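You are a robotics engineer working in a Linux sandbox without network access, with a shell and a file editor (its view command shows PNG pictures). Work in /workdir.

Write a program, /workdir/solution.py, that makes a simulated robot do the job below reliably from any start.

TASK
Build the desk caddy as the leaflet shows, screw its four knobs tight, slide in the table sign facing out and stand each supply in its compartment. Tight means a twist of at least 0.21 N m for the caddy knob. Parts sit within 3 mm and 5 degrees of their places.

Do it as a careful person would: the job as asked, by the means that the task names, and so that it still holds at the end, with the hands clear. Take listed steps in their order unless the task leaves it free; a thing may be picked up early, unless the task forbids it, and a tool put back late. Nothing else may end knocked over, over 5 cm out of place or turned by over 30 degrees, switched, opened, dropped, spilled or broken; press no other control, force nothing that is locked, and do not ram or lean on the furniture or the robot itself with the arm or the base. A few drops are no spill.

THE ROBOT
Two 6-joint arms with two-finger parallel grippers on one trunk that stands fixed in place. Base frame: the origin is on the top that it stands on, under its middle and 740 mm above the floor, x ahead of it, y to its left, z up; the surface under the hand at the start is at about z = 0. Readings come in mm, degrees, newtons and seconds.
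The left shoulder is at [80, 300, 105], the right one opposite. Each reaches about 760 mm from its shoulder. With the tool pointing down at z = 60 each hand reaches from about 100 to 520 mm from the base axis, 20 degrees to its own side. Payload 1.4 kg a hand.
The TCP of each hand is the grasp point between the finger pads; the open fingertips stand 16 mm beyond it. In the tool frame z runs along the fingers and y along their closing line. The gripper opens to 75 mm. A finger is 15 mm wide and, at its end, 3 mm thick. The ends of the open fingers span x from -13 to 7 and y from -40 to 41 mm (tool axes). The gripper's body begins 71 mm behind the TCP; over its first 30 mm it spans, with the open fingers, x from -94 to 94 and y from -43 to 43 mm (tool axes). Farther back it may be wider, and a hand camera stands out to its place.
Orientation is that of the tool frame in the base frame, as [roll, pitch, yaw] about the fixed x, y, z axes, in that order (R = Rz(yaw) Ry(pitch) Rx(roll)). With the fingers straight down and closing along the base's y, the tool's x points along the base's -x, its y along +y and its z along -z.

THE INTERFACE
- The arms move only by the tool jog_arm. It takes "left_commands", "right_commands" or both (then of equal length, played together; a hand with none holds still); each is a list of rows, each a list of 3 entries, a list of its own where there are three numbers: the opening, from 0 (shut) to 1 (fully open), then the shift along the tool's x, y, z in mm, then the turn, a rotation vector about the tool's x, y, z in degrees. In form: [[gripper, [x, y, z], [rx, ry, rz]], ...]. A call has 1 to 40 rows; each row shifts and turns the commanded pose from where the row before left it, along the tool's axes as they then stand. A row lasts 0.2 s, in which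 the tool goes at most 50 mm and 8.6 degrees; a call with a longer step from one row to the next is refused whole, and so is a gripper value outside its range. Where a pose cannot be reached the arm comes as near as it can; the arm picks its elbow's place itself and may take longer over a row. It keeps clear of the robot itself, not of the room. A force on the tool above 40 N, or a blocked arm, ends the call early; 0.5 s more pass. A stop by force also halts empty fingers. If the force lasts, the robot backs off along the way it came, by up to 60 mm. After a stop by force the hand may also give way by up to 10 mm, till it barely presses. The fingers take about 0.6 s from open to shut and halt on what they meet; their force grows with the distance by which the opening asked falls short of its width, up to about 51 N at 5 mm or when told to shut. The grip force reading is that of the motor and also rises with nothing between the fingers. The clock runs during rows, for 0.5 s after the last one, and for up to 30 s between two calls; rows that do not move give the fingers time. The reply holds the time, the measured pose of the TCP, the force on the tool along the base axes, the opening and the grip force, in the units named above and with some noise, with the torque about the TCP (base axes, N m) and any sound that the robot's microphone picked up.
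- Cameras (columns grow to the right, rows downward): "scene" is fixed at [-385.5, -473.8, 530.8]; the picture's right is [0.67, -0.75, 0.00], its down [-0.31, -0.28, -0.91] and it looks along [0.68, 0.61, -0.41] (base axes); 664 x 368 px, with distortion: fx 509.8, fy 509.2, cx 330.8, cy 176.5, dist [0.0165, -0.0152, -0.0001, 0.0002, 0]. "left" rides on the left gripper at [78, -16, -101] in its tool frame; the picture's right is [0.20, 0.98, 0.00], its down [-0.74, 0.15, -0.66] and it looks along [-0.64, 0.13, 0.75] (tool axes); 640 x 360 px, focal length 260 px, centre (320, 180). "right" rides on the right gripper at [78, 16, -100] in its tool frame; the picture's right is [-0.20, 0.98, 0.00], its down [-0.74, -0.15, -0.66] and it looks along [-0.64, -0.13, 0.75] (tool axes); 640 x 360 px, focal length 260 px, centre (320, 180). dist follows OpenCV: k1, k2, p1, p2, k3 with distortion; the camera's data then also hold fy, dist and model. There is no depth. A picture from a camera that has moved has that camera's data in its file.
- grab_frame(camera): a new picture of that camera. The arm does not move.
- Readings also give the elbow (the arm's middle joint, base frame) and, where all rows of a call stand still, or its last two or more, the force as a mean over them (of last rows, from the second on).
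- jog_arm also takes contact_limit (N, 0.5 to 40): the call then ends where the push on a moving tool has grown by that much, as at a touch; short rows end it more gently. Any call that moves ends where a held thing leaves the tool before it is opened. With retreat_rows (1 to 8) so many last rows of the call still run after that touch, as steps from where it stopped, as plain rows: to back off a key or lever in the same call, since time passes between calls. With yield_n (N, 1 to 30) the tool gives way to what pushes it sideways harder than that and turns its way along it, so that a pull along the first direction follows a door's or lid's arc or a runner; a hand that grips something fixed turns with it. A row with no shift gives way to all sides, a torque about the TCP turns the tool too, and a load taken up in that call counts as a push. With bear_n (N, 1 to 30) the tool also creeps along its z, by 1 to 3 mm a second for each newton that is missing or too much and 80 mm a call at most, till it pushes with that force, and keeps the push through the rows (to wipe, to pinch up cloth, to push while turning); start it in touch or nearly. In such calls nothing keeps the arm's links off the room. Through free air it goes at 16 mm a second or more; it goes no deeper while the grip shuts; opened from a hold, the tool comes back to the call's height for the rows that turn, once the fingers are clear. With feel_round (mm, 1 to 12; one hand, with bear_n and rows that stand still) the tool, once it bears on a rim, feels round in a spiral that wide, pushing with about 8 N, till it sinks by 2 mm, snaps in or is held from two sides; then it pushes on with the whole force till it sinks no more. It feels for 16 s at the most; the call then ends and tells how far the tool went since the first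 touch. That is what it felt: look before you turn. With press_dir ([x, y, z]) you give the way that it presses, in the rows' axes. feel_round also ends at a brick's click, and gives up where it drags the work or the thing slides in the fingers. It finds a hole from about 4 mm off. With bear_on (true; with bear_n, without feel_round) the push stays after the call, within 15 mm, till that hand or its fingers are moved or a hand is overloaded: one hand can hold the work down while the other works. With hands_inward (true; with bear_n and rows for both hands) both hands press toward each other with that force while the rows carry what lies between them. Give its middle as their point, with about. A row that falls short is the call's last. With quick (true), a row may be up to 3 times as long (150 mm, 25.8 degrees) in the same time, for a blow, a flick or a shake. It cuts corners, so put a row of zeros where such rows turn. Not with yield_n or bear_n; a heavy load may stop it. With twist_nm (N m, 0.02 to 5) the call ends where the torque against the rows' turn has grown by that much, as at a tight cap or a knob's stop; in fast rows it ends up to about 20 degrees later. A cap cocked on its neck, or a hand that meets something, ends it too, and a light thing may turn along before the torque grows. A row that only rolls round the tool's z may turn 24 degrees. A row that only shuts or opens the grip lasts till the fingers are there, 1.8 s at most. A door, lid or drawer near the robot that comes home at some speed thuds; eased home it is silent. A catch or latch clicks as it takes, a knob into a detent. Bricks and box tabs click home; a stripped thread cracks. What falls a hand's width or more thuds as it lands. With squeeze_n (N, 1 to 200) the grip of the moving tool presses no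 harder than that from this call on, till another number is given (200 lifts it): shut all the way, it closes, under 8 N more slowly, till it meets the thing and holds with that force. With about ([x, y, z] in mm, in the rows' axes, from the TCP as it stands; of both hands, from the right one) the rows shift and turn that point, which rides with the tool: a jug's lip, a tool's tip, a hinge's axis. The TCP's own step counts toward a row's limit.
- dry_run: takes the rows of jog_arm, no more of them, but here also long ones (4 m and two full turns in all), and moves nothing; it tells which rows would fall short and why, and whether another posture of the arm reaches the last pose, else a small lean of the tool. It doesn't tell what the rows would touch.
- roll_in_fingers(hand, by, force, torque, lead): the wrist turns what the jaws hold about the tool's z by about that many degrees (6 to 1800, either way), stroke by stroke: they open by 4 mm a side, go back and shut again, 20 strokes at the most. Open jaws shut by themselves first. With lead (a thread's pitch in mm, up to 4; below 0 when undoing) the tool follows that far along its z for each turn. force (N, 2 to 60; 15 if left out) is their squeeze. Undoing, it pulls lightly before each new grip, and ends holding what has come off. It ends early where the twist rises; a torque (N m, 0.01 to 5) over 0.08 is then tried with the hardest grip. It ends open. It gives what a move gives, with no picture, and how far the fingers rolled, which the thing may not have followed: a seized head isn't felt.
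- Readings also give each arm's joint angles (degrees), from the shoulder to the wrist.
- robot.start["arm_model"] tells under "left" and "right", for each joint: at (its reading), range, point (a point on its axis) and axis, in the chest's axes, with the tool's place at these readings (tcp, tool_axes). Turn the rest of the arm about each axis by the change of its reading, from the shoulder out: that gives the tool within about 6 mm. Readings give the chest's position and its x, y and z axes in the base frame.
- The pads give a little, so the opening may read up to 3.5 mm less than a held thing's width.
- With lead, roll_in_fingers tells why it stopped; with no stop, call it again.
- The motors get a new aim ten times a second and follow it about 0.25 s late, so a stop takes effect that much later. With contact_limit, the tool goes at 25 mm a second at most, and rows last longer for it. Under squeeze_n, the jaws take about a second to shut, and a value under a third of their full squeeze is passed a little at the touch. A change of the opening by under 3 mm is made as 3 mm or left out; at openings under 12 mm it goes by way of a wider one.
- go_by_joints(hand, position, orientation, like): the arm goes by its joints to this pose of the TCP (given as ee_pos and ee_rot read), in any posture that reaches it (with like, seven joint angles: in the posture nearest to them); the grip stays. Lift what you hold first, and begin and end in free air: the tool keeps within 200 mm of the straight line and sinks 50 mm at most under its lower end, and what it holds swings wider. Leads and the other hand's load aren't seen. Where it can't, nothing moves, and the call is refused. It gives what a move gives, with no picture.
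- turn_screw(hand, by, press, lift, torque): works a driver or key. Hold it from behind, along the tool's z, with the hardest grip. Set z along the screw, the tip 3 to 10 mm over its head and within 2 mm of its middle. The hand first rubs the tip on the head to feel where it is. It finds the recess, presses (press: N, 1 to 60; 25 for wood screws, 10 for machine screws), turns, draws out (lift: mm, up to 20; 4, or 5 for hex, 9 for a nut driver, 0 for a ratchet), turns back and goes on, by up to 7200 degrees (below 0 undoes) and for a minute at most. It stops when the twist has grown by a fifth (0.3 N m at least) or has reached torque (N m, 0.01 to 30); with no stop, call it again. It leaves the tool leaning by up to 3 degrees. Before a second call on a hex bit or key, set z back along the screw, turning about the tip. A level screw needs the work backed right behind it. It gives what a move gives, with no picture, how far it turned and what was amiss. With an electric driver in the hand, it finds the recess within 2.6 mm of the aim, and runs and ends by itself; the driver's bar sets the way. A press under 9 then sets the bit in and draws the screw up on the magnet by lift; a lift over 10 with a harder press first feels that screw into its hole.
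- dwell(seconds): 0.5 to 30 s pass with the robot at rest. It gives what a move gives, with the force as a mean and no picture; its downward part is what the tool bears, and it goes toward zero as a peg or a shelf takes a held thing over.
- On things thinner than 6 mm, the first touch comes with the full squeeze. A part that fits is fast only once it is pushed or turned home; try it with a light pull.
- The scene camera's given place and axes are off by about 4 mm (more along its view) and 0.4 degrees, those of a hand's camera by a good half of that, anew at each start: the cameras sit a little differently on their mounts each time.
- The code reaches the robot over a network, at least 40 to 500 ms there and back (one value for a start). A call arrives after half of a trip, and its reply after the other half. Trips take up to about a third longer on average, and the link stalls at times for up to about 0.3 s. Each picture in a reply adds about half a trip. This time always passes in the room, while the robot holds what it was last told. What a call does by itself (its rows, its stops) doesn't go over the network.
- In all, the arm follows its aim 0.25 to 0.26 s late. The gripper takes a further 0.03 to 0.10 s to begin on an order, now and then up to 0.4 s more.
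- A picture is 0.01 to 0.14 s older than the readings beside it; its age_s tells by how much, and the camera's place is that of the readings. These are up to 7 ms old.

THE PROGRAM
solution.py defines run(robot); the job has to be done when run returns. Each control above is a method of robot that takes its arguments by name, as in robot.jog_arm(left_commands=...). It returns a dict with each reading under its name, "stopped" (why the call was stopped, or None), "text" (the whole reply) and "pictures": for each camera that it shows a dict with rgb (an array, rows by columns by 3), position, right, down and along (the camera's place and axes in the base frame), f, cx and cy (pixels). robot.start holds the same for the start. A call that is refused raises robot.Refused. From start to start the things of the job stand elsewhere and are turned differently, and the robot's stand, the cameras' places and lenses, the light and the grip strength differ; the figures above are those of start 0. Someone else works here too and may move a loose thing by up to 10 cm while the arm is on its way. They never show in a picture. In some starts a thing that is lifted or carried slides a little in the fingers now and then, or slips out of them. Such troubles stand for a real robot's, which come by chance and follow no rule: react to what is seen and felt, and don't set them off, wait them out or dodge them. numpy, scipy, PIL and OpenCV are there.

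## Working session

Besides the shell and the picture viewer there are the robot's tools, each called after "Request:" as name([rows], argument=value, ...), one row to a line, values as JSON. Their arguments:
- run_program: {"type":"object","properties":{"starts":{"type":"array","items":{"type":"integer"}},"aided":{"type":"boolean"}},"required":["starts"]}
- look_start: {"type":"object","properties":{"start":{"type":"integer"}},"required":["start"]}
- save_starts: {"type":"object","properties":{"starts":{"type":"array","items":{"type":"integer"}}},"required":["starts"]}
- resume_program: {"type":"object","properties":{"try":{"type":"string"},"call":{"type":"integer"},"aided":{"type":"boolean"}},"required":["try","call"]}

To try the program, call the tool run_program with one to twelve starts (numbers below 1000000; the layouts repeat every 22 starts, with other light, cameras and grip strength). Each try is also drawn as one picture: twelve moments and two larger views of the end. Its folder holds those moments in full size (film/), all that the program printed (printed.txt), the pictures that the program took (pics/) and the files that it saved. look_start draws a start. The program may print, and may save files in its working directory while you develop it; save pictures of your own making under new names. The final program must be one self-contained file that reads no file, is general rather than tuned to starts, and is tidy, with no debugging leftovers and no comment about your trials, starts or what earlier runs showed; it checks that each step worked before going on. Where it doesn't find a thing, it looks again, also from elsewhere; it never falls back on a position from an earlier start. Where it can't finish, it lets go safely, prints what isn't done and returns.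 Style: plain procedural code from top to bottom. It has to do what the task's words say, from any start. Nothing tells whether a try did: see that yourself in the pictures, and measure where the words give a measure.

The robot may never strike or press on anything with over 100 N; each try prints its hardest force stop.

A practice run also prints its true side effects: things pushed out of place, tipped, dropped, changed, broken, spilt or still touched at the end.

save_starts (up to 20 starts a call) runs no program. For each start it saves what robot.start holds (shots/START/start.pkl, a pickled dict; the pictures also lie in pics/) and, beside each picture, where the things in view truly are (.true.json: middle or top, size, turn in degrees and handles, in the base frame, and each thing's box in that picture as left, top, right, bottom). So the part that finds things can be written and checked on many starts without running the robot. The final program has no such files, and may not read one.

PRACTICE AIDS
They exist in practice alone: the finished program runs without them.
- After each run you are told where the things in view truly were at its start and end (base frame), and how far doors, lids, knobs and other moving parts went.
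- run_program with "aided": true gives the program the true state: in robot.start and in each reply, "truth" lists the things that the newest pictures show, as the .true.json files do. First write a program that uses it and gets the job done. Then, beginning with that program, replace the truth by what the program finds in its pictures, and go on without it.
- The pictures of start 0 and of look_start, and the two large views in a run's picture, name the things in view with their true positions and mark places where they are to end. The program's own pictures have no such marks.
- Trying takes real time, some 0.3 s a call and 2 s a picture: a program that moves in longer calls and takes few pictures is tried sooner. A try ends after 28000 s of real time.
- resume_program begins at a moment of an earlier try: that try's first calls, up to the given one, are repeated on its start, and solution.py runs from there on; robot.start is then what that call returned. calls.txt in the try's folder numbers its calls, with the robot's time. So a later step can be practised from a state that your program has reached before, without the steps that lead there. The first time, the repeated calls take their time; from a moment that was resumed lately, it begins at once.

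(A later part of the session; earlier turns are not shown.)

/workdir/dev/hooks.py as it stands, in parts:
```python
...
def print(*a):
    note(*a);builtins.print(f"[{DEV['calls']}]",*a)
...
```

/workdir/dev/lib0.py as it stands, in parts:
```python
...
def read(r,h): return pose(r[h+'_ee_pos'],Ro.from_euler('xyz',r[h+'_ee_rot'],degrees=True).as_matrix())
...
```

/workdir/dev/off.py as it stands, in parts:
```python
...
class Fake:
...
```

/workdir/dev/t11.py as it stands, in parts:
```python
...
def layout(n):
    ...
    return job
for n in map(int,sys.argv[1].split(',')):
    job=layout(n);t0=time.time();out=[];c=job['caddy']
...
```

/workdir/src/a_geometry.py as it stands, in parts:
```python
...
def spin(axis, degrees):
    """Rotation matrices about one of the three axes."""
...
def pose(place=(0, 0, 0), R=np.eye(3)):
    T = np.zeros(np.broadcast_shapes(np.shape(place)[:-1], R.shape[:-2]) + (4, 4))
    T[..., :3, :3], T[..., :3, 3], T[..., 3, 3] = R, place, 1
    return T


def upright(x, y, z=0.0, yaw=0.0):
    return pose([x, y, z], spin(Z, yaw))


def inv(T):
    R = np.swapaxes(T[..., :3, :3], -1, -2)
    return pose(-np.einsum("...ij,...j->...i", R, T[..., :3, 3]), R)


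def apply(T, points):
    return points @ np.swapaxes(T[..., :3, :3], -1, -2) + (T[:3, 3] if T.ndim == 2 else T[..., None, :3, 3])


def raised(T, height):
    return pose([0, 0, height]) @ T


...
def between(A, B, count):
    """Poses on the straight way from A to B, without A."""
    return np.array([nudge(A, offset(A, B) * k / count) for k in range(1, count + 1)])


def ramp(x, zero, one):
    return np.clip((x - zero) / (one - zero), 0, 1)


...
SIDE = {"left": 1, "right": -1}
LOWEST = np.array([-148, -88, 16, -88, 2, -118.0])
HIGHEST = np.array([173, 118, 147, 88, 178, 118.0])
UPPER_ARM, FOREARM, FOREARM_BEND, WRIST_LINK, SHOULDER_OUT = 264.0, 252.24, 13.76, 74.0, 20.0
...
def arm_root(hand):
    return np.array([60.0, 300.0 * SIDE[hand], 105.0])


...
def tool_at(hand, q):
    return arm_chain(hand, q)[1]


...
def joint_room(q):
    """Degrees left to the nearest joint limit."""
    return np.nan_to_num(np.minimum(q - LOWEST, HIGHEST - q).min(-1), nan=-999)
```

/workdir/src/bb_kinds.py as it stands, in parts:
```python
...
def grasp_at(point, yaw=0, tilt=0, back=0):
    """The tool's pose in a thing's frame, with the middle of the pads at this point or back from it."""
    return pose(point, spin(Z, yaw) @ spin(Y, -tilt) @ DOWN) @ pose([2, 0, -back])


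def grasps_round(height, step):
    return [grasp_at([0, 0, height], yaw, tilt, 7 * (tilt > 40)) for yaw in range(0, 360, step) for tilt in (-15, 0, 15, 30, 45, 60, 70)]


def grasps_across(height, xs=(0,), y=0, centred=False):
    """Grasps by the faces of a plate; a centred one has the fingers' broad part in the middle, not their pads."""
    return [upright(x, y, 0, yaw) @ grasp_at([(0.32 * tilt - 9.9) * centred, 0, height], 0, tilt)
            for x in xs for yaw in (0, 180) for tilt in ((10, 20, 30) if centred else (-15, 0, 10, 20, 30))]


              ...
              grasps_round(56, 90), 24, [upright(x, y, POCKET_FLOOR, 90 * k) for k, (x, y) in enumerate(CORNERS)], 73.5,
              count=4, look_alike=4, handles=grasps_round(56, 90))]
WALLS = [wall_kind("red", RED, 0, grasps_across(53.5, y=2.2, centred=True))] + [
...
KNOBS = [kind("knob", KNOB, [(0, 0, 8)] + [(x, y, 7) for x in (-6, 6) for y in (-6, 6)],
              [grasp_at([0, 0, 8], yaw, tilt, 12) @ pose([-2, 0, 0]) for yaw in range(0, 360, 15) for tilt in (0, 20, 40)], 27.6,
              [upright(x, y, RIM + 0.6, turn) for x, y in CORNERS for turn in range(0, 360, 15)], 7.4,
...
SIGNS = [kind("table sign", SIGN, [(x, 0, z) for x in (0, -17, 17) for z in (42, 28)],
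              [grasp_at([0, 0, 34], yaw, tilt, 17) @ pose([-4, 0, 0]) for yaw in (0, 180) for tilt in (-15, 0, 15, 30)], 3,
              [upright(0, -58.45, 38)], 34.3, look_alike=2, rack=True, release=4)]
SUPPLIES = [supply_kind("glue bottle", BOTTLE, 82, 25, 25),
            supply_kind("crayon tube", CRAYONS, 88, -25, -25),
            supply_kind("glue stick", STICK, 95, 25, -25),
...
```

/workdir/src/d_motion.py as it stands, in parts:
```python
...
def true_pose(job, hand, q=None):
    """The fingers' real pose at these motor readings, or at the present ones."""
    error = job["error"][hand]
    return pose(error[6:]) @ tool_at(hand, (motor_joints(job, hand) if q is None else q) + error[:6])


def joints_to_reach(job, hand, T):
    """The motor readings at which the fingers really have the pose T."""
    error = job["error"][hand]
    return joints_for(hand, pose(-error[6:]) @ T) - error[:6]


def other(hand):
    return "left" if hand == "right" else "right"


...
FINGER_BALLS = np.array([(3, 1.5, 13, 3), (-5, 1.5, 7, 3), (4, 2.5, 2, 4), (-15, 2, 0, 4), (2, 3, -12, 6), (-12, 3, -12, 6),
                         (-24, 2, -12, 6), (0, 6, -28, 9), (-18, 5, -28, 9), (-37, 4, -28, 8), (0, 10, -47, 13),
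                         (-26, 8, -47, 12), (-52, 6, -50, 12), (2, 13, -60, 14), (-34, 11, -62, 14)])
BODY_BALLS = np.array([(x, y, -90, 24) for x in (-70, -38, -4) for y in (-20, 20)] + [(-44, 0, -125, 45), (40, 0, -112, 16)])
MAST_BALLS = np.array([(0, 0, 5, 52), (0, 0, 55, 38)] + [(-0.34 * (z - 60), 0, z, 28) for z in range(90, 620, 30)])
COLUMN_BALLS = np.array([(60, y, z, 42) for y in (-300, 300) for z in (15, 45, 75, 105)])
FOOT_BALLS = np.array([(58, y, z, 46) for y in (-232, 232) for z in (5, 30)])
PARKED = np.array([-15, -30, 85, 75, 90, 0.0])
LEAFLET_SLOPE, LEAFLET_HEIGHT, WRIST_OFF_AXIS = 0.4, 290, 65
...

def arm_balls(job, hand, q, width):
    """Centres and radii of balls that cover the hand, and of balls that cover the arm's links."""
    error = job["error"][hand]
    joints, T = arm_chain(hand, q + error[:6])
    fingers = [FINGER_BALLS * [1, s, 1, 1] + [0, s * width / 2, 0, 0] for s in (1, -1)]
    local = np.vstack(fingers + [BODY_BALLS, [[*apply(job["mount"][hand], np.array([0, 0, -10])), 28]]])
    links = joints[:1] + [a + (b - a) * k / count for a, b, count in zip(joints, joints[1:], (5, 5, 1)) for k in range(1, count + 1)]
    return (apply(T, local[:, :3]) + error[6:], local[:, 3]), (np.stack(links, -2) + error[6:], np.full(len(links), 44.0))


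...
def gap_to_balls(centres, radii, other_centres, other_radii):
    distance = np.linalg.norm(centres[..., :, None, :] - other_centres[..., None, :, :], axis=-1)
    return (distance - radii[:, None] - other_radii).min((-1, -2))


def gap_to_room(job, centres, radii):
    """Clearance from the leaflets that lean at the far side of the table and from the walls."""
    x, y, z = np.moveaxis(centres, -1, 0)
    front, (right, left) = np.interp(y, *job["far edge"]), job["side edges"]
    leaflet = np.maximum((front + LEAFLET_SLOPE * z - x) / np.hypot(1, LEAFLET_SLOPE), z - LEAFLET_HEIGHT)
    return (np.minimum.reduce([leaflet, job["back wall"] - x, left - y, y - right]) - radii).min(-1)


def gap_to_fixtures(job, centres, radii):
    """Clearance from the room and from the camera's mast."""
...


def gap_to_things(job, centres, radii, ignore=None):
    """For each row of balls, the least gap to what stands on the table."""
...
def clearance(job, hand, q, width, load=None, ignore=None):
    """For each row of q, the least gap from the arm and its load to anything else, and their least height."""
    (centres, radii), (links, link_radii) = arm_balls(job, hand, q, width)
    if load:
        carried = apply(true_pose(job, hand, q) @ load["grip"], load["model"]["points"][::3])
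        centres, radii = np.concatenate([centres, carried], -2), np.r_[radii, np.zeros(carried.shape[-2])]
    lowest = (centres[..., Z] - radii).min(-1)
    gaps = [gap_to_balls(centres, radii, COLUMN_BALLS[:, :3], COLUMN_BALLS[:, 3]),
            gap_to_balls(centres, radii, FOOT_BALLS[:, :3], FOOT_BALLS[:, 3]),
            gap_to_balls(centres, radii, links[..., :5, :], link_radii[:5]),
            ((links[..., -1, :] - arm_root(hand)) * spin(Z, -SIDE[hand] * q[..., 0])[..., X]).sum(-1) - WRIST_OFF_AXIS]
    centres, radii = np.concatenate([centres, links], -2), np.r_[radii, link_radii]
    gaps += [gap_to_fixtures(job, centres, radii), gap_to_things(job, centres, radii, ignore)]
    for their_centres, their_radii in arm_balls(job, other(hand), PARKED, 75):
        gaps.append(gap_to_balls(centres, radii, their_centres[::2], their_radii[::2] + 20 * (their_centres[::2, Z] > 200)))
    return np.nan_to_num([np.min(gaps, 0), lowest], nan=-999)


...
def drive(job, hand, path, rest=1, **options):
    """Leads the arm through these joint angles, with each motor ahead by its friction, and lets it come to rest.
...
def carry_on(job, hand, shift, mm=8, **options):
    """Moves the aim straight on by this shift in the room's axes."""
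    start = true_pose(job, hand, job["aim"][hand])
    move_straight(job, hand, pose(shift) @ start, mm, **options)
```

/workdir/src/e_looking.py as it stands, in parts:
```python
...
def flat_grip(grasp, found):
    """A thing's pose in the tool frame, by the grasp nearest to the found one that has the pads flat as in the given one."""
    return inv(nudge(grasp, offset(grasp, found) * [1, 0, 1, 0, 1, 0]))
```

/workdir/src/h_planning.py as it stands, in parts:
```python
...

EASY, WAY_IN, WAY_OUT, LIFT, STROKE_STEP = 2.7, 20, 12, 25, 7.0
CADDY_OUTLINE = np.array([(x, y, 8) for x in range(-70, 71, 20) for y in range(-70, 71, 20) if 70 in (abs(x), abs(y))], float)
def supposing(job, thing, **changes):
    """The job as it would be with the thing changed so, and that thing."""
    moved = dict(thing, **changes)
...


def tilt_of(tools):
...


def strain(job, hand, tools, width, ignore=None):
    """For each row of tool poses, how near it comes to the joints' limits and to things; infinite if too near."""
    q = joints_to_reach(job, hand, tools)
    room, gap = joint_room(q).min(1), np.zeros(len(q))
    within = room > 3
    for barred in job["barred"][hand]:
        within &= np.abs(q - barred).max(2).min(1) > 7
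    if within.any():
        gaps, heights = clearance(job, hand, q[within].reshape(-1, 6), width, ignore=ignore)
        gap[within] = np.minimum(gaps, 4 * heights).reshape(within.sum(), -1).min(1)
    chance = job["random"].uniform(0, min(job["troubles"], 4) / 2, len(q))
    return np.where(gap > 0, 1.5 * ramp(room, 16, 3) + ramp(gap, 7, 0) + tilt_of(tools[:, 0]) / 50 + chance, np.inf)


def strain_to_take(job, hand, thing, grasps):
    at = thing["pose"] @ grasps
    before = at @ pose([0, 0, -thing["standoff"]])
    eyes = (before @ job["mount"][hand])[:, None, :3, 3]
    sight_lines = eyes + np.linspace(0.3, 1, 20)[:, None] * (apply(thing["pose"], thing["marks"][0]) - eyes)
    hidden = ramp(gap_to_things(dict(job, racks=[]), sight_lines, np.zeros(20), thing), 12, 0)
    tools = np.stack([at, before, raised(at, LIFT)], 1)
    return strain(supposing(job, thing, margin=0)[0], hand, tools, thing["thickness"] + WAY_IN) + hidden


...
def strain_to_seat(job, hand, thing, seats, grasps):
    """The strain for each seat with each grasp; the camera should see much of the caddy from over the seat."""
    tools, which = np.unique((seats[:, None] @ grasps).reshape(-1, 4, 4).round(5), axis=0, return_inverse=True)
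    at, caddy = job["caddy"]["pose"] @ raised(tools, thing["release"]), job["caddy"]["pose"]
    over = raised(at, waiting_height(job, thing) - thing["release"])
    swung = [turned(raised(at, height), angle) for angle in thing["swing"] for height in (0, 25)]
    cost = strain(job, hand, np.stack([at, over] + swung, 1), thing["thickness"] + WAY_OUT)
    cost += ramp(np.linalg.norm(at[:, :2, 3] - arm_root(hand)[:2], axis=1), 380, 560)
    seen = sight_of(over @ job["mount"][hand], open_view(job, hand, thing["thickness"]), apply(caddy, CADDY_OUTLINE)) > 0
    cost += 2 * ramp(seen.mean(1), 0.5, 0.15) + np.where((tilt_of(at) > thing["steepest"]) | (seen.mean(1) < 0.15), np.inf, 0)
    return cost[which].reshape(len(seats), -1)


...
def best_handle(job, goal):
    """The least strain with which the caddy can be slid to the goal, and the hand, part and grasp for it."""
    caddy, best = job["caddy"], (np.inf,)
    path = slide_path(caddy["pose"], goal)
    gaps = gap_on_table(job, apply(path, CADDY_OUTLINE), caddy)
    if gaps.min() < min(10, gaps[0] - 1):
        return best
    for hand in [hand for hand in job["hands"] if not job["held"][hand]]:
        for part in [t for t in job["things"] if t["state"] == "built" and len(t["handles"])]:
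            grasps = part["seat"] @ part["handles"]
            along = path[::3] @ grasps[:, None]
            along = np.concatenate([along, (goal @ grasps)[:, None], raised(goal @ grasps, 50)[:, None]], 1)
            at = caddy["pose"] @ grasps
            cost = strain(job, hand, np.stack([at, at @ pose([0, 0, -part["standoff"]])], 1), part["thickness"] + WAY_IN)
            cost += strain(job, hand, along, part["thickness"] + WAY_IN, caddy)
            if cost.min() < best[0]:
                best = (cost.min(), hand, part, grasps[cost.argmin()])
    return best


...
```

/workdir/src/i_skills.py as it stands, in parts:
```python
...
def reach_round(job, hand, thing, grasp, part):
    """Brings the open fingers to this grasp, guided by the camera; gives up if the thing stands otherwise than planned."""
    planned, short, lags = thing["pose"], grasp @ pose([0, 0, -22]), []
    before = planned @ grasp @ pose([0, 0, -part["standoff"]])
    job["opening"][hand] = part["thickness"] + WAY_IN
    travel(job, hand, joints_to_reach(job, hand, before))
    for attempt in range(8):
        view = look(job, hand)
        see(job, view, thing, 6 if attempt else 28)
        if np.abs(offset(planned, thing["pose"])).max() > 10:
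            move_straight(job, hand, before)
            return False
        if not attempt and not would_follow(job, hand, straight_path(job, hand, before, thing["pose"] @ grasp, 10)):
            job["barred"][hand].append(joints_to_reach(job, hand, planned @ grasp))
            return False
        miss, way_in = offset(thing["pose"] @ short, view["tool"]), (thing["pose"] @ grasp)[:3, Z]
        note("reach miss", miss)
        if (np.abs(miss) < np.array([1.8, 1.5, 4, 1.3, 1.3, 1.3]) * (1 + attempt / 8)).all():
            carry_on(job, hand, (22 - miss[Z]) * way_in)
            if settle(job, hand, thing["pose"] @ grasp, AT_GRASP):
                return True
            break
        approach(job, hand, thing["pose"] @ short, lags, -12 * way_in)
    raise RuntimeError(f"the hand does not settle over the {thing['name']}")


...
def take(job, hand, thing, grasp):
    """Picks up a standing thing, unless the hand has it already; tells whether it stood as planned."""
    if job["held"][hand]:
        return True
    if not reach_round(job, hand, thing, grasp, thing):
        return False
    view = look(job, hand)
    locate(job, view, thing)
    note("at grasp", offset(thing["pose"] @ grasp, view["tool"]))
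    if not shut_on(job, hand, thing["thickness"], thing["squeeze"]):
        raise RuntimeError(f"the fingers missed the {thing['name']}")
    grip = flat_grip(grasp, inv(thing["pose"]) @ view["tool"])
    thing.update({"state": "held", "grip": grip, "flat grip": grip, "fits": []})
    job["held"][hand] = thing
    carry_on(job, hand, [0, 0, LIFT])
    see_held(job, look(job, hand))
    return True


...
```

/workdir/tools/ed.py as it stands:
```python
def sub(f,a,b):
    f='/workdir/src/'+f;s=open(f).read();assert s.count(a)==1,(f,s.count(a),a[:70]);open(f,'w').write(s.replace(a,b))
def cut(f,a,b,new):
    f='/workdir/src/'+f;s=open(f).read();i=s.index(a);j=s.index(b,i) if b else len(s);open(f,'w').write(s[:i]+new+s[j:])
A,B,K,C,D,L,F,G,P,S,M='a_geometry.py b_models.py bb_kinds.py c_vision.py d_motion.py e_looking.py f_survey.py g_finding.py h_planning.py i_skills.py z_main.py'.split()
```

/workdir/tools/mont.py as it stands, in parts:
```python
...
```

```bash
cd /workdir && cat > /tmp/e2.py <<'E'
exec(open('/workdir/tools/ed.py').read())
sub(D,'''FOOT_BALLS = np.array([(58, y, z, 46) for y in (-232, 232) for z in (5, 30)])
''','''FINGER_ZONES = np.array([(-3, 0, 9, 8), (-10, -8, -20, 24)])
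HAND_ZONES = np.array([(-48, 0, -92, 65), (-46, 0, -150, 48), (80, -19, -109, 16)])
FIXED_ZONES = np.array([(66, y, 36, 37) for y in (-375, -225, 225, 375)] + [(59, y, 72, 45) for y in (-300, 300)]
                       + [(-2, 0, 29, 53), (-7, 0, 50, 47)] + [(-0.34 * (z - 55), 0, z, 32) for z in range(90, 400, 35)])
SHOULDER_ZONES = np.array([(-13, 0, -12, 57)])
UPPER_ARM_ZONES = np.array([(9, 0, 35, 40), (0, 0, 89, 38), (-19, 0, 159, 52), (0, 0, 230, 36)])
''')
sub(D,'''def arm_balls(job, hand, q, width):''','''def on_both_fingers(balls, width):
    return np.vstack([balls * [1, side, 1, 1] + [0, side * width / 2, 0, 0] for side in (1, -1)])


def arm_balls(job, hand, q, width):''')
sub(D,'''    fingers = [FINGER_BALLS * [1, s, 1, 1] + [0, s * width / 2, 0, 0] for s in (1, -1)]
    local = np.vstack(fingers + [BODY_BALLS, [[*apply(job["mount"][hand], np.array([0, 0, -10])), 28]]])''',
'''    local = np.vstack([on_both_fingers(FINGER_BALLS, width), BODY_BALLS, [*apply(job["mount"][hand], np.array([0, 0, -10])), 28]])''')
sub(D,'''def gap_to_room(''','''def gap_to_zones(hand, q, width):
    """The gap by the robot's own rule, which keeps wide zones round its hand clear of those round its other parts."""
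    own = np.vstack([on_both_fingers(FINGER_ZONES, width), HAND_ZONES * [1, SIDE[hand], 1, 1]])
    centres = apply(tool_at(hand, q), own[:, :3])
    gaps = [gap_to_balls(centres, own[:, 3], FIXED_ZONES[:, :3], FIXED_ZONES[:, 3])]
    for arm, angles in ((hand, q), (other(hand), PARKED)):
        shoulder = pose(arm_root(arm), spin(Z, -SIDE[arm] * angles[..., 0])) @ pose([SHOULDER_OUT, 0, 0])
        for frame, zones in ((shoulder, SHOULDER_ZONES), (shoulder @ pose(R=spin(Y, angles[..., 1])), UPPER_ARM_ZONES)):
            gaps.append(gap_to_balls(centres, own[:, 3], apply(frame, zones[:, :3]), zones[:, 3]))
    return np.min(gaps, 0)


def gap_to_room(''')
sub(D,'''            gap_to_balls(centres, radii, FOOT_BALLS[:, :3], FOOT_BALLS[:, 3]),
            gap_to_balls(centres, radii, links[..., :5, :], link_radii[:5]),''','''            gap_to_balls(centres, radii, links[..., :5, :], link_radii[:5] / 2), gap_to_zones(hand, q, width) - 2,''')
sub(D,'(60, y, z, 42) for y','(60, y, z, 38) for y')
cut(K,'def grasps_round','def grasps_across','''def grasps_round(height, step, tilts=(-55, -45, -30, -15, 0, 15, 30, 45, 55, 62)):
    return [grasp_at([0, 0, height], yaw, tilt, 9 * (abs(tilt) > 40)) for yaw in range(0, 360, step) for tilt in tilts]


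def leaning(grasp, degrees):
    """The grasp with the hand leaning out of the pads' plane, about the fingertips."""
    tips, across = pose(apply(grasp, np.array([0, 0, 12]))), np.cross([0, 0, 1], grasp[:3, Y])
    return tips @ pose(R=Rotation.from_rotvec(across * degrees, degrees=True).as_matrix()) @ inv(tips) @ grasp


def flattened(grasp):
    """The grasp as it is once the thing has turned to lie flat between the pads."""
    return leaning(grasp, np.degrees(np.arcsin(grasp[Z, Y])))


''')
sub(K,'count=4, look_alike=4, handles=grasps_round(56, 90))','count=4, look_alike=4, handles=grasps_round(56, 90, (-30, -15, 0, 15, 30, 45)))')
sub(K,'''              [grasp_at([0, 0, 8], yaw, tilt, 12) @ pose([-2, 0, 0]) for yaw in range(0, 360, 15) for tilt in (0, 20, 40)], 27.6,''',
'''              [grasp_at([0, 0, height], yaw, tilt, 12) @ pose([-2, 0, 0]) for yaw in range(0, 360, 15)
               for tilt, height in ((0, 8), (20, 8), (40, 8), (-20, 9), (-40, 11))], 27.6,''')
sub(K,'''              [grasp_at([0, 0, 34], yaw, tilt, 17) @ pose([-4, 0, 0]) for yaw in (0, 180) for tilt in (-15, 0, 15, 30)], 3,
              [upright(0, -58.45, 38)], 34.3, look_alike=2, rack=True, release=4)]''',
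'''              [grasp_at([0, 0, 34], yaw, tilt, 17) @ pose([-4, 0, 0]) for yaw in (0, 180) for tilt in (-15, 0, 15, 30)]
              + [leaning(upright(0, 0, 0, yaw) @ grasp_at([x, 0, 41], 0, -33, 16), lean)
                 for yaw in (0, 180) for x in (0, 11) for lean in (-10, -5, 0, 5, 10)], 3,
              [upright(0, -58.45, 38)], 34.3, look_alike=2, rack=True, release=4)]''')
sub(P,'''    return strain(supposing(job, thing, margin=0)[0], hand, tools, thing["thickness"] + WAY_IN) + hidden''',
'''    return strain(supposing(job, thing, margin=0)[0], hand, tools, thing["thickness"] + WAY_IN) + hidden + 6 * np.abs(grasps[:, Z, Y])''')
sub(P,'''    tools, which = np.unique((seats[:, None] @ grasps)''','''    tools, which = np.unique((seats[:, None] @ [flattened(grasp) for grasp in grasps])''')
sub(S,'grip = flat_grip(grasp, inv(thing["pose"]) @ view["tool"])','grip = flat_grip(flattened(grasp), inv(thing["pose"]) @ view["tool"])')
E
python3 /tmp/e2.py && cat > /tmp/t.py <<'E'
exec(open('/workdir/dev/off.py').read())
g=grasp_at([3,0,41],20,-33,16);print(np.abs(flattened(leaning(g,10))-g).max(),leaning(g,10)[2,1])
import re
R=[r for r in pickle.load(open('/workdir/dev/sc2.pkl','rb')) if r[3]>13]
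for own in (1,0):
  for ok in (0,1):
    g=[gap_to_zones(h,(Q[n-1]+Q[min(n,len(Q)-1)])/2,44) for h,t,Q,n,w in R if (h==t)==own and (w=='ok')==ok];print(own,ok,np.percentile(g,[0,5,25,50,75,95,100]))
E
python3 /tmp/t.py; sed -i 's/^for n in map(int,sys.argv\[1\].split/if len(sys.argv)>2: STEPS=[STEPS[int(i)] for i in sys.argv[2].split(",")]\nfor n in map(int,sys.argv[1].split/' dev/t11.py
(timeout 500 python3 dev/t11.py 1,5,7,17,19 > /tmp/p1.txt 2>&1 & timeout 500 python3 dev/t11.py 9,18,20 > /tmp/p2.txt 2>&1; wait); cat /tmp/p1.txt /tmp/p2.txt | cut -c1-620
```

```text
0.025075946569152574 -0.17364817766693036
1 0 [-13.06  -5.09  -1.36   0.64   3.32  11.6   16.5 ]
1 1 [-8.75  0.58  3.76  8.06 12.88 20.8  25.95]
0 0 [-17.16  -7.36  -2.98   0.17   3.09   7.41  16.12]
0 1 [-11.84  -1.23   4.26   7.85  11.06  19.12  21.5 ]
1 51s Rpos0:1.2 Rpos0:1.4 Rpos15:1.8 Rpos15:2.2 Rblu10:0.7 Rred10:1.2 SLIDE(r [-34.  -9. -60.]) Ryel10:1.2 SLIDE(r [   9.   34. -105.]) Rgre10:1.3 Rlow0:0.9 Rupp10:0.8 Rkno0:0.5 Rkno0:0.5 Rkno0:1.6 RELAY(l knob [392. 135.] t0 to [ 131. -101.]) Rkno0:0.9 Rtab0:2.1 FAIL(no hand can take the glue bottle [ 100. -418.]) Rcra15:1.8 Rglu30:2.9 Rpen30:3.0
5 160s Lpos15:1.0 Lpos0:1.3 Lpos15:2.6 FAIL(no hand can take the post [145. 286.]) Lblu0:1.2 Rred30:1.2 Lgre10:1.8 Lyel30:1.9 Llow20:0.9 Rupp10:1.1 Rkno0:0.6 Lkno0:0.6 Lkno0:1.0 SLIDE(l [-34.   7.  75.]) Lkno0:1.0 Ltab15:1.5 Lglu30:2.1 Rcra30:3.0 SLIDE(r [  0.   0. -30.]) Rglu30:3.5 Lpen30:4.1
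7 135s Rpos15:1.0 Lpos30:1.8 Rpos15:2.2 Rpos15:2.2 Rblu10:0.7 Rred10:1.0 SLIDE(r [  0.   0. -30.]) Lyel30:1.9 SLIDE(r [-0.  0. 90.]) Rgre20:1.3 Rlow0:1.2 Rupp10:0.8 Rkno0:0.5 Rkno0:0.5 Rkno0:0.8 FAIL(no hand can take the knob [ 126. -249.]) Rtab0:2.6 Rglu15:3.0 Rcra30:2.8 Rglu30:3.5 SLIDE(l [  0.   0. -60.]) Rpen30:4.3
17 116s Lpos15:0.9 Rpos30:1.2 Lpos15:4.2 FAIL(no hand can take the post [143. 250.]) Lyel20:1.2 Rred30:1.5 SLIDE(l [  5. -35.  30.]) Lblu0:1.5 Lgre10:2.0 Llow20:0.9 Rupp20:1.1 Lkno0:0.6 Lkno0:1.2 Rkno0:1.3 SLIDE(l [-13. -33. -45.]) Rkno0:1.5 Ltab15:1.2 Rglu30:2.0 Lcra30:2.9 Rglu30:4.0 SLIDE(l [ 32.  14. 105.]) Lpen30:3.1
9 98s Lpos15:1.2 Lpos0:1.3 SLIDE(l [ 0.  0. 30.]) Lpos15:1.5 FAIL(no hand can take the post [461. 867.]) Lred20:1.0 Lyel20:1.6 SLIDE(l [ 0.  0. 45.]) Lblu20:2.0 SLIDE(l [ -28.  -21. -105.]) Lgre20:1.1 Llow0:0.9 Lupp10:0.7 Lkno0:0.4 Lkno0:0.5 Lkno0:0.8 Lkno0:2.3 Ltab15:2.0 Lglu15:1.6 Lcra30:3.6 SLIDE(l [  0.   0. -30.]) Lglu30:3.2 Lpen30:3.8
18 103s Lpos15:1.1 Lpos15:1.6 SLIDE(l [  0.   0. -60.]) Lpos30:1.7 RELAY(l post [225. 902.] t45 to [ 66. 647.]) Lpos15:2.5 Lgre10:0.9 Lblu10:1.2 SLIDE(l [ 0. -0. 60.]) Lyel10:1.1 SLIDE(l [  25.   42. -105.]) Lred10:2.0 Llow0:2.1 Lupp10:1.2 Lkno0:0.5 Lkno0:0.6 Lkno0:0.7 RELAY(l knob [354. 739.] t20 to [254. 458.]) Lkno0:0.8 FAIL(no hand can take the table sign [140. 295.]) Lglu15:1.6 Lcra30:4.8 RELAY(l glue stick [-47. 228.] t15 to [243. 427.]) Lglu30:4.2 SLIDE(l [-78.  -3. -15.]) Lpen30:3.6
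20 90s Lpos15:1.0 Rpos15:1.4 Rpos15:1.9 Rpos15:1.9 Rgre10:0.8 Rblu10:1.0 SLIDE(r [ 0.  0. 15.]) Ryel10:1.8 SLIDE(r [ 14.  32. -90.]) Lred20:1.3 Rlow10:2.0 Rupp10:1.2 Rkno0:0.5 Rkno0:0.6 Rkno0:0.7 Lkno0:1.7 FAIL(no hand can take the table sign [ 140. -305.]) Rglu15:1.9 Lcra30:2.6 Rglu30:4.5 SLIDE(r [  60.   50. -150.]) Rpen30:6.2
```

```bash
cd /workdir && cat > dev/t12.py <<'E'
exec(open('/workdir/dev/t11.py').read().split("if len(sys.argv)>2")[0])
def terms(job,hand,q,width):
    (c,r),(l,lr)=arm_balls(job,hand,q,width);G={}
    G['col']=gap_to_balls(c,r,COLUMN_BALLS[:,:3],COLUMN_BALLS[:,3]);G['own']=gap_to_balls(c,r,l[...,:5,:],lr[:5]/2);G['zone']=gap_to_zones(hand,q,width)-2
    G['wrist']=((l[..., -1, :] - arm_root(hand)) * spin(Z, -SIDE[hand] * q[..., 0])[..., X]).sum(-1) - WRIST_OFF_AXIS;G['low']=4*(c[...,2]-r).min(-1)
    C,R=np.concatenate([c,l],-2),np.r_[r,lr];G['fix']=gap_to_fixtures(job,C,R);G['things']=gap_to_things(job,C,R)
    G['other']=np.min([gap_to_balls(C,R,a[::2],b[::2]+20*(a[::2,2]>200)) for a,b in arm_balls(job,other(hand),PARKED,75)],0);G['room']=joint_room(q)-3
    return G
for n,name,xy in eval(sys.argv[1]):
    job=layout(n);t=min([t for t in job['things'] if name in t['name']],key=lambda t:np.linalg.norm(t['pose'][:2,3]-xy))
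    for o in job['things']:
        if o is not t and (name!='post' and o['name']=='post' or name in('sign','bottle') and o['name'].split()[-1] in('wall','divider','knob')): o['state']='built'
    t['margin']=0
    for hand in job['hands']:
        at=t['pose']@t['grasps'];T=np.stack([at,at@pose([0,0,-t['standoff']]),raised(at,LIFT)],1);q=joints_to_reach(job,hand,T);m=joint_room(q).min(1)>-8
        if not m.any(): continue
        G=terms(job,hand,q[m].reshape(-1,6),t['thickness']+WAY_IN);A=np.stack(list(G.values()),-1).reshape(m.sum(),3,-1)
        for i in np.argsort(-A.min((1,2)))[:3]:
            g=t['grasps'][m][i];print(n,name,hand,f'tilt {tilt_of(g)*np.sign(-g[2,0]):.0f} lean {g[2,1]*57:.0f}',[f'{k}@{A[i,:,j].argmin()}={A[i,:,j].min():.0f}' for j,k in enumerate(G) if A[i,:,j].min()<7],q[m][i,0].round())
E
python3 dev/t12.py "[(1,'bottle',(100,-418)),(5,'post',(145,286)),(7,'knob',(126,-249)),(17,'post',(143,250)),(19,'post',(133,357)),(9,'post',(461,867)),(18,'sign',(0,0)),(20,'sign',(0,0))]"
```

```text
1 bottle right tilt 15 lean 0 ['room@1=-1'] [-71. -39. 139.  66.  97.  25.]
1 bottle right tilt 15 lean 0 ['zone@0=-2', 'room@1=-2'] [-72. -39. 139.  67.  81. -34.]
1 bottle right tilt 15 lean 0 ['zone@0=5', 'room@1=-3'] [-71. -38. 139.  68. 100.  40.]
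5 post left tilt -30 lean 0 ['own@0=-0', 'zone@0=-4', 'things@0=-5', 'room@1=-1'] [  9.   1. 133.  76.  90.   0.]
5 post left tilt -45 lean 0 ['things@0=-10', 'room@1=-8'] [  9.  16. 126.  83.  90.   0.]
5 post left tilt -45 lean 0 ['zone@2=-11', 'room@1=-2'] [ 70.   3. 141.  77. 110. -22.]
5 post right tilt 62 lean 0 ['zone@2=-12', 'other@0=-3'] [ 82.  34.  97. -13.  91.   0.]
5 post right tilt 55 lean 0 ['zone@2=-13', 'other@0=-6'] [82. 36. 88.  1. 91.  1.]
5 post right tilt 45 lean 0 ['zone@0=-16', 'other@0=-9'] [82. 42. 71. 22. 91.  1.]
7 knob left tilt 40 lean 0 ['zone@0=-12', 'things@0=-6'] [ 76.  52.  59.  47.  57. -52.]
7 knob left tilt 40 lean 0 ['zone@0=-13', 'things@1=-7'] [ 77.  45.  72.  32.  64. -35.]
7 knob left tilt 40 lean 0 ['zone@0=-15'] [ 80.  41.  80.  22.  74. -20.]
7 knob right tilt -20 lean 0 ['zone@2=-2', 'things@0=4', 'room@0=-4'] [ -0. -13. 148.  63.  80.  28.]
7 knob right tilt -20 lean 0 ['zone@0=6', 'things@0=-7', 'room@0=1'] [ 17.  -7. 143.  63.  84.  16.]
7 knob right tilt -20 lean 0 ['own@0=3', 'zone@0=-7', 'things@0=-4', 'room@0=2'] [ 25.  -5. 142.  63.  87.  10.]
17 post left tilt -45 lean 0 ['zone@2=0', 'things@0=-0', 'room@1=-2'] [-25.   4. 139.  77.  68.  23.]
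17 post left tilt -30 lean 0 ['own@0=4', 'zone@0=1', 'things@0=-2', 'room@1=-1'] [ 33.   3. 130.  76.  91.  -1.]
17 post left tilt -30 lean 0 ['zone@2=-3', 'room@0=1'] [-18. -12. 143.  73.  72.  34.]
17 post right tilt 62 lean 0 ['zone@2=-1', 'things@0=2'] [ 89.  30. 102.  -9. 119.  17.]
17 post right tilt 55 lean 0 ['zone@2=-2'] [ 88.  32.  93.   5. 116.  20.]
17 post right tilt 45 lean 0 ['zone@0=-6', 'other@0=7'] [ 86.  37.  79.  24. 111.  22.]
19 post left tilt -30 lean 0 ['zone@0=-5', 'room@1=1'] [-83. -10. 142.  74.  74.  29.]
19 post left tilt -30 lean 0 ['own@0=0', 'zone@0=-5', 'things@0=-5', 'room@1=-1'] [-31.   2. 132.  76.  93.  -5.]
19 post left tilt -15 lean 0 ['zone@2=-6', 'room@0=0'] [-75. -25. 144.  72.  80.  40.]
19 post right tilt 62 lean 0 ['zone@0=-15', 'things@1=-11', 'other@0=-12'] [ 76.  57.  54.  14.  56. -21.]
19 post right tilt 55 lean 0 ['zone@0=-18', 'things@1=-10', 'other@0=-14', 'room@2=5'] [ 77.  64.  35.  33.  59. -25.]
9 post left tilt 62 lean 0 ['things@1=-23'] [-58.  61.  48.  10.  73.  -9.]
18 sign left tilt -34 lean 10 ['zone@2=-2', 'room@1=-1'] [-54.  -5. 140.  77.  78.  35.]
18 sign left tilt -33 lean 5 ['zone@2=-4', 'things@0=4', 'room@1=-1'] [-57.  -7. 141.  77.  76.  31.]
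18 sign left tilt -33 lean 0 ['zone@2=-5', 'things@0=1', 'room@1=-0'] [-60.  -9. 142.  76.  74.  26.]
20 sign right tilt -34 lean 10 ['zone@2=-2', 'things@0=0', 'room@1=-1'] [ 54.  -5. 140.  77. 102. -35.]
20 sign right tilt -33 lean 5 ['zone@2=-4', 'things@0=2', 'room@1=-1'] [ 57.  -7. 141.  77. 104. -31.]
20 sign right tilt -33 lean 0 ['zone@2=-5', 'things@0=4', 'room@1=-0'] [ 60.  -9. 142.  76. 106. -26.]
```

```bash
cd /workdir && cat > /tmp/t.py <<'E'
exec(open('/workdir/dev/off.py').read())
print([j['range'] for j in Fake(0).start['arm_model']['left']['joints']] if 'joints' in Fake(0).start['arm_model']['left'] else Fake(0).start['arm_model']['left'])
R=[r for r in pickle.load(open('/workdir/dev/sc2.pkl','rb')) if r[3]>13 and r[0]==r[1]]
q=np.array([Q[n-1] for h,t,Q,n,w in R]);g=np.array([gap_to_zones(h,Q[n-1],44) for h,t,Q,n,w in R]);hit=np.array([r[4]!='ok' for r in R])
for a,b in ((0,135),(135,140),(140,142),(142,143),(143,144),(144,145),(145,150)):
    m=(q[:,2]>=a)&(q[:,2]<b);print(a,b,m.sum(),(m&hit).sum(),np.percentile(g[m&hit],[5,50,95]) if (m&hit).any() else '')
print(q.max(0),q.min(0))
E
python3 /tmp/t.py | cut -c1-900
```

```text
{'at': [0.53, 25.33, 0.0, 76.53, 79.36, 89.7, 0.74], 'range': [[-148.0, 173.0], [-88.0, 118.0], [0.0, 0.0], [2.0, 175.0], [-88.0, 88.0], [2.0, 178.0], [-118.0, 118.0]], 'point': [[60.0, 300.0, -40.9], [80.0, 299.8, 0.0], [80.0, 299.8, 0.0], [192.9, 298.8, 238.7], [445.0, 296.4, 247.0], [483.0, 296.1, 172.2], [442.7, 296.3, 137.8]], 'axis': [[0.0, 0.0, -1.0], [0.0092, 1.0, 0.0], [0.0, 0.0, 0.0], [0.0092, 1.0, 0.0], [0.0092, 1.0, 0.0], [0.9997, -0.0092, -0.0212], [0.0213, 0.005, 0.9998]], 'slides': [False, False, False, False, False, False, False], 'tcp': [395.9, 295.5, 7.7], 'tool_axes': [[-0.9998, -0.0037, 0.0213], [-0.0038, 1.0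, -0.0049], [-0.0213, -0.005, -0.9998]]}
0 135 159 126 [-3.4   1.47  6.08]
135 140 165 137 [-4.92  1.51  7.76]
140 142 60 54 [-3.27  2.61 14.32]
142 143 34 32 [-3.84  4.06 17.49]
143 144 26 25 [ 0.05  4.3  14.55]
144 145 14 13 [-3.54  2.16  9.61]
145 150 23 19 [-4.52  5.08 15.17]
[145.41  17.64 147.67  86.68 126.48 109.78] [-133.42  -56.92  118.95   47.77   59.15 -111.24]
```

```bash
cd /workdir && cat >> /tmp/t.py <<'E'
T=tool_at('left',q);m=hit&(g>8.5)
for a,t,gg in zip(q[m],T[m],g[m]): print(a.round(),round(gg),(t[:3,3]-[60,300,0]).round(),round(tilt_of(t)))
print('free with high elbow');m=~hit&(q[:,2]>141)
for a,t,gg in zip(q[m],T[m],g[m]): print(a.round(),round(gg),(t[:3,3]-[60,300,0]).round(),round(tilt_of(t)))
E
python3 /tmp/t.py | tail -n +10 | head -64
```

```text
[-58. -34. 141.  69.  94.  50.] 9 [78. 80. 64.] 5
[ 25. -35. 143.  68.  83. -58.] 18 [110. -32.  60.] 8
[ 41. -36. 144.  67.  80. -64.] 18 [ 95. -71.  56.] 11
[ 28. -34. 142.  72.  88.  63.] 9 [ 66. -88.  64.] 3
[-45. -40. 143.  69. 105.  62.] 10 [78. 89. 65.] 17
[ 47. -44. 142.  72. 112.  66.] 16 [ 95. -63.  77.] 24
[  5. -38. 143.  72.  65. -84.] 15 [113. -41.  62.] 25
[-53. -40. 139.  75. 104.  68.] 9 [67. 89. 80.] 15
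[-14. -38. 141.  73.  80. -67.] 13 [105.  38.  71.] 11
[-72. -45. 141.  72.  73. -53.] 14 [47. 98. 83.] 21
[ 45. -38. 142.  74. 108.  81.] 14 [ 88. -74.  68.] 18
[ 22. -36. 144.  69. 104.  76.] 13 [109. -47.  55.] 14
[-40. -38. 143.  72. 107.  83.] 10 [83. 80. 60.] 17
[ 40. -33. 142.  68.  92.  44.] 17 [ 67. -87.  59.] 3
[-32. -40. 140.  75. 107.  71.] 13 [90. 65. 81.] 18
[ 47. -26. 144.  67.  97. -50.] 14 [106. -36.  49.] 9
[  6. -40. 141.  72. 105.  65.] 14 [112.  -8.  74.] 16
[-28. -41. 141.  73. 107.  68.] 14 [94. 63. 77.] 18
[-15. -22. 145.  64.  98. -43.] 15 [78. 75. 36.] 11
[-49. -34. 143.  70.  94.  65.] 15 [95. 65. 59.] 4
[ 56. -48. 142.  80. 126.  81.] 9 [103. -37.  91.] 37
[ 54. -37. 142.  70. 104.  72.] 18 [ 68. -96.  64.] 14
[ 80. -28. 141.  69.  62. -96.] 10 [ -15. -143.   54.] 29
[-18. -42. 146.  67. 115.  70.] 15 [103.  68.  60.] 26
[ 41. -29. 142.  70.  93. -49.] 15 [105. -35.  60.] 4
[ 43. -39. 139.  81. 121.  92.] 13 [108. -33.  87.] 31
[-95.  -2. 127.  77.  88.   5.] 9 [ -2. 117.  70.] 22
[ 50. -36. 142.  69.  98.  60.] 16 [ 63. -96.  63.] 10
[ 49. -51. 144.  71. 113.  55.] 11 [ 91. -57.  77.] 27
[-32. -25. 146.  66.  81.  52.] 10 [113.  -1.  41.] 11
[ 35. -39. 141.  71.  76. -63.] 18 [ 95. -67.  71.] 15
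[-32. -31. 145.  66.  90.  34.] 13 [94. 31. 45.] 1
[-76. -48. 142.  75.  63. -67.] 13 [63. 89. 87.] 29
[-85. -45. 140.  75.  68. -64.] 14 [ 34. 105.  88.] 24
[-13. -23. 142.  68.  86.  30.] 11 [ 95. -14.  49.] 9
[ -2. -48. 141.  74. 109.  56.] 9 [102.  23.  84.] 23
[-28. -35. 139.  73.  94.  54.] 13 [106.  29.  75.] 4
[-48.  -2. 146.  66.  69.  32.] 9 [100.  -8.  34.] 36
[ 14. -36. 143.  75. 120.  94.] 11 [119.  18.  63.] 30
[ 22. -38. 143.  68.  95.  39.] 12 [ 91. -49.  62.] 9
[ -7. -28. 142.  69.  92. -43.] 14 [94. 49. 56.] 4
[-19. -38. 142.  72.  79. -75.] 13 [103.  47.  65.] 11
[ 49. -39. 137.  82. 113.  90.] 9 [ 87. -63.  90.] 23
free with high elbow
[-45. -24. 147.  65.  87.  20.] 2 [72. 37. 32.] 8
[-10. -15. 142.  65.  87.  16.] 8 [96. -5. 34.] 12
[-14.   6. 141.  65.  82.  13.] 8 [ 74. -15.  17.] 34
[ 16. -14. 143.  63.  86.  20.] 17 [ 85. -54.  29.] 12
[-37. -32. 145.  64.  91.  23.] 13 [90. 52. 47.] 3
[ -1. -25. 146.  64.  86.  40.] 15 [ 98. -38.  37.] 6
[ 33. -11. 143.  65. 100. -30.] 7 [101.  -2.  32.] 20
[ -3. -39. 141.  76. 101.  83.] 5 [107.  -6.  71.] 11
[ 18.   2. 146.  65. 111. -29.] 9 [79. 59. 29.] 39
[  7. -34. 148.  62.  93.  28.] 14 [100. -26.  38.] 6
[-17. -27. 141.  68.  88.  33.] 17 [105.   1.  55.] 3
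```

```bash
cd /workdir && cat > /tmp/e3.py <<'E'
exec(open('/workdir/tools/ed.py').read())
sub(D,'''    gaps = [gap_to_balls(centres, own[:, 3], FIXED_ZONES[:, :3], FIXED_ZONES[:, 3])]
''','''    elbow_room = 150.5 + 0.23 * q[..., 1] - q[..., 2]
    gaps = [3 * elbow_room, gap_to_balls(centres, own[:, 3], FIXED_ZONES[:, :3], FIXED_ZONES[:, 3])]
''')
sub(P,'within = room > 3','within = room > 1')
sub(P,'''    return np.where(gap > 0, 1.5 * ramp(room, 16, 3) + ramp(gap, 7, 0) + tilt_of(tools[:, 0]) / 50 + chance, np.inf)
''','''    near_limits = 1.5 * ramp(room, 16, 3) + 2 * ramp(room, 4, 1)
    return np.where(gap > 0, near_limits + ramp(gap, 7, 0) + tilt_of(tools[:, 0]) / 50 + chance, np.inf)


def ready_for(job, hand, at, standoff):
    """Tool poses that stand back from these grasps, bent a little where a joint would come to its limit."""
    q = joints_to_reach(job, hand, at @ pose([0, 0, -standoff]))
    return true_pose(job, hand, q + np.clip(np.clip(q, LOWEST + 6, HIGHEST - 6) - q, -5, 5))


def drawn_up(at):
    """Tool poses after a thing is lifted off its place and drawn back along the fingers."""
    return raised(at, LIFT) @ pose([0, 0, -LIFT])
''')
sub(P,'WAY_OUT, LIFT, STROKE_STEP = 2.7, 20, 12, 25, 7.0','WAY_OUT, LIFT, STROKE_STEP = 2.7, 20, 12, 15, 7.0')
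sub(P,'before = at @ pose([0, 0, -thing["standoff"]])\n    eyes','before = ready_for(job, hand, at, thing["standoff"])\n    eyes')
sub(P,'np.stack([at, before, raised(at, LIFT)], 1)','np.stack([at, before, at @ pose([0, 0, -30]), drawn_up(at)], 1)')
sub(P,'''            cost = strain(job, hand, np.stack([at, at @ pose([0, 0, -part["standoff"]])], 1), part["thickness"] + WAY_IN)''',
'''            cost = strain(job, hand, np.stack([at, ready_for(job, hand, at, part["standoff"])], 1), part["thickness"] + WAY_IN)''')
sub(S,'before = planned @ grasp @ pose([0, 0, -part["standoff"]])','before = ready_for(job, hand, planned @ grasp, part["standoff"])')
sub(S,'''    carry_on(job, hand, [0, 0, LIFT])
''','''    start = true_pose(job, hand, job["aim"][hand])
    drive(job, hand, joints_to_reach(job, hand, np.vstack([between(start, raised(start, LIFT), 2), between(raised(start, LIFT), drawn_up(start), 2)])))
''')
sub(S,'lags, -12 * way_in)','lags, -8 * way_in)')
E
python3 /tmp/e3.py; cat > dev/t13.py <<'E'
exec(open('/workdir/dev/t12.py').read().split("for n,name,xy")[0])
def G_(name):
    if name=='post': return [((yaw,t,h,b),grasp_at([0,0,h],yaw,t,b)) for yaw in range(0,360,90) for t in range(-60,70,5) for h in (56,60) for b in (0,7,13)]
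    if name=='knob': return [((yaw,t,h,b),grasp_at([0,0,h],yaw,t,b)@pose([-2,0,0])) for yaw in range(0,360,15) for t in range(-50,50,10) for h in (9,11) for b in (12,)]
    if name=='bottle': return [((yaw,t,h,b),grasp_at([0,0,h],yaw,t,b)) for yaw in range(0,360,15) for t in range(-45,50,15) for h in (82,) for b in (0,9)]
    return [((yaw,t,x,l),leaning(upright(0,0,0,yaw)@grasp_at([x,0,41],0,t,16),l)) for yaw in (0,180) for t in range(-45,-10,5) for x in (0,11,-11) for l in (-10,-5,0,5,10)]
for n,name,xy in eval(sys.argv[1]):
    job=layout(n);t=min([t for t in job['things'] if name in t['name']],key=lambda t:np.linalg.norm(t['pose'][:2,3]-xy))
    for o in job['things']:
        if o is not t and (o['name']=='post' or name!='post' and o['name'].split()[-1] in('wall','divider') or name in('sign','bottle') and o['name']=='knob' or o.get('made')): o['state']='built'
    t['margin']=0;K_,GR=zip(*G_(name));GR=np.array(GR);K_=np.array(K_)
    for hand in job['hands']:
        at=t['pose']@GR;T=np.stack([at,ready_for(job,hand,at,t['standoff']),at@pose([0,0,-30]),drawn_up(at)],1);q=joints_to_reach(job,hand,T);m=joint_room(q).min(1)>-2
        if not m.any(): continue
        G=terms(job,hand,q[m].reshape(-1,6),t['thickness']+WAY_IN);G['room']=(G['room']+2)*3;A=np.stack(list(G.values()),-1).reshape(m.sum(),4,-1)
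        for i in np.argsort(-A.min((1,2)))[:4]:
            if A[i].min()>-6: print(n,name,hand,K_[m][i],round(A[i].min()),[f'{k}@{A[i,:,j].argmin()}={A[i,:,j].min():.0f}' for j,k in enumerate(G) if A[i,:,j].min()<9],q[m][i,0].round())
E
python3 dev/t13.py "[(1,'bottle',(100,-418)),(5,'post',(145,286)),(7,'knob',(126,-249)),(17,'post',(143,250)),(19,'post',(133,357)),(9,'post',(461,867)),(18,'sign',(0,0)),(20,'sign',(0,0))]"
```

```text
1 bottle right [300  15  82   9] 9 ['things@0=9'] [-70. -39. 137.  69.  97.  26.]
1 bottle right [15 15 82  0] 8 ['zone@0=8', 'things@0=8'] [-72. -38. 139.  69.  79. -49.]
1 bottle right [ 0  0 82  0] 7 ['things@0=8', 'room@1=7'] [-63. -25. 134.  71.  90. -26.]
1 bottle right [285  15  82   9] 7 ['things@0=9', 'room@1=7'] [-70. -39. 137.  70. 100.  41.]
5 post left [270 -30  56  13] 3 ['own@0=3', 'zone@0=3', 'things@0=6', 'room@3=3'] [  9.   1. 130.  79.  90.   0.]
5 post left [270 -30  60   7] 0 ['own@0=1', 'zone@0=0', 'things@0=6', 'room@3=3'] [  9.   0. 131.  79.  90.   0.]
5 post left [270 -30  60  13] 0 ['own@0=3', 'zone@0=4', 'things@0=8', 'room@3=-0'] [  9.   1. 129.  80.  90.   0.]
5 post left [270 -25  60  13] 0 ['own@0=0', 'zone@0=-0', 'things@0=8', 'room@3=4'] [  9.  -5. 131.  79.  90.   0.]
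7 knob right [315 -30  11  12] -2 ['zone@3=5', 'things@2=-2', 'room@0=6'] [ -4.  -1. 144.  64.  77.  23.]
7 knob right [  0 -30  11  12] -3 ['zone@0=3', 'things@0=-3'] [ 24.   6. 137.  67.  86.   8.]
7 knob right [  0 -30   9  12] -3 ['zone@0=2', 'things@0=-3'] [ 24.   6. 137.  66.  86.   8.]
7 knob right [315 -30   9  12] -4 ['zone@3=5', 'things@2=-4', 'room@0=5'] [ -4.  -1. 144.  64.  77.  23.]
17 post left [270 -55  56   7] 5 ['zone@0=5', 'things@0=8', 'room@3=6'] [-26.  16. 138.  78.  66.  18.]
17 post left [180 -25  60  13] 4 ['own@0=5', 'zone@0=5', 'things@0=8', 'room@3=4'] [ 33.  -2. 129.  79.  91.  -1.]
17 post left [270 -50  56   7] 4 ['zone@0=4', 'things@0=8', 'room@3=8'] [-26.  10. 139.  77.  67.  21.]
17 post left [270 -50  56  13] 4 ['zone@0=4', 'things@0=8', 'room@3=4'] [-26.  10. 137.  78.  68.  20.]
17 post right [270  65  56  13] 1 ['zone@0=1', 'low@0=3', 'things@0=8'] [ 90.  29. 105. -15. 120.  16.]
17 post right [270  65  60  13] 0 ['zone@0=0', 'things@0=8'] [ 90.  29. 105. -15. 120.  16.]
17 post right [270  60  56  13] 0 ['zone@0=0', 'things@0=8'] [ 89.  30. 100.  -5. 118.  18.]
17 post right [270  60  60  13] 0 ['zone@0=-0', 'things@0=8'] [ 89.  29. 100.  -4. 118.  18.]
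19 post left [270 -30  56  13] 2 ['own@0=4', 'zone@0=2', 'things@0=7', 'room@3=3'] [-31.   2. 129.  79.  93.  -4.]
19 post left [  0 -35  60  13] 0 ['zone@0=0', 'things@0=8', 'room@3=4'] [-86.  -5. 137.  79.  73.  25.]
19 post left [270 -30  60  13] 0 ['own@0=4', 'zone@0=4', 'things@0=8', 'room@3=-0'] [-31.   2. 128.  80.  93.  -4.]
19 post left [270 -30  60   7] 0 ['own@0=2', 'zone@0=-0', 'things@0=5', 'room@3=4'] [-31.   2. 129.  79.  93.  -4.]
18 sign left [180 -35  11 -10] 1 ['zone@0=1', 'things@0=4', 'room@3=7'] [-55.  -3. 140.  77.  78.  34.]
18 sign left [180 -30  11 -10] 0 ['zone@0=-0', 'things@0=8', 'room@3=7'] [-52.  -8. 140.  77.  79.  37.]
18 sign left [180 -35  11  -5] -1 ['zone@0=-1', 'things@0=0', 'room@3=9'] [-58.  -5. 141.  77.  76.  29.]
18 sign left [180 -40   0 -10] -1 ['zone@0=-1', 'things@0=2', 'room@3=7'] [-56.   0. 141.  77.  75.  33.]
20 sign right [180 -30  11 -10] 0 ['zone@0=-0', 'things@0=2', 'room@3=7'] [ 52.  -8. 140.  77. 101. -37.]
20 sign right [180 -35  11  -5] -1 ['zone@0=-1', 'things@1=1', 'room@3=9'] [ 58.  -5. 141.  77. 104. -29.]
20 sign right [180 -25  11 -10] -1 ['zone@0=-1', 'things@0=5', 'room@3=8'] [ 49. -13. 141.  77.  99. -41.]
20 sign right [180 -30  11  -5] -2 ['zone@0=-2', 'things@0=4'] [ 56. -10. 142.  76. 103. -33.]
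```

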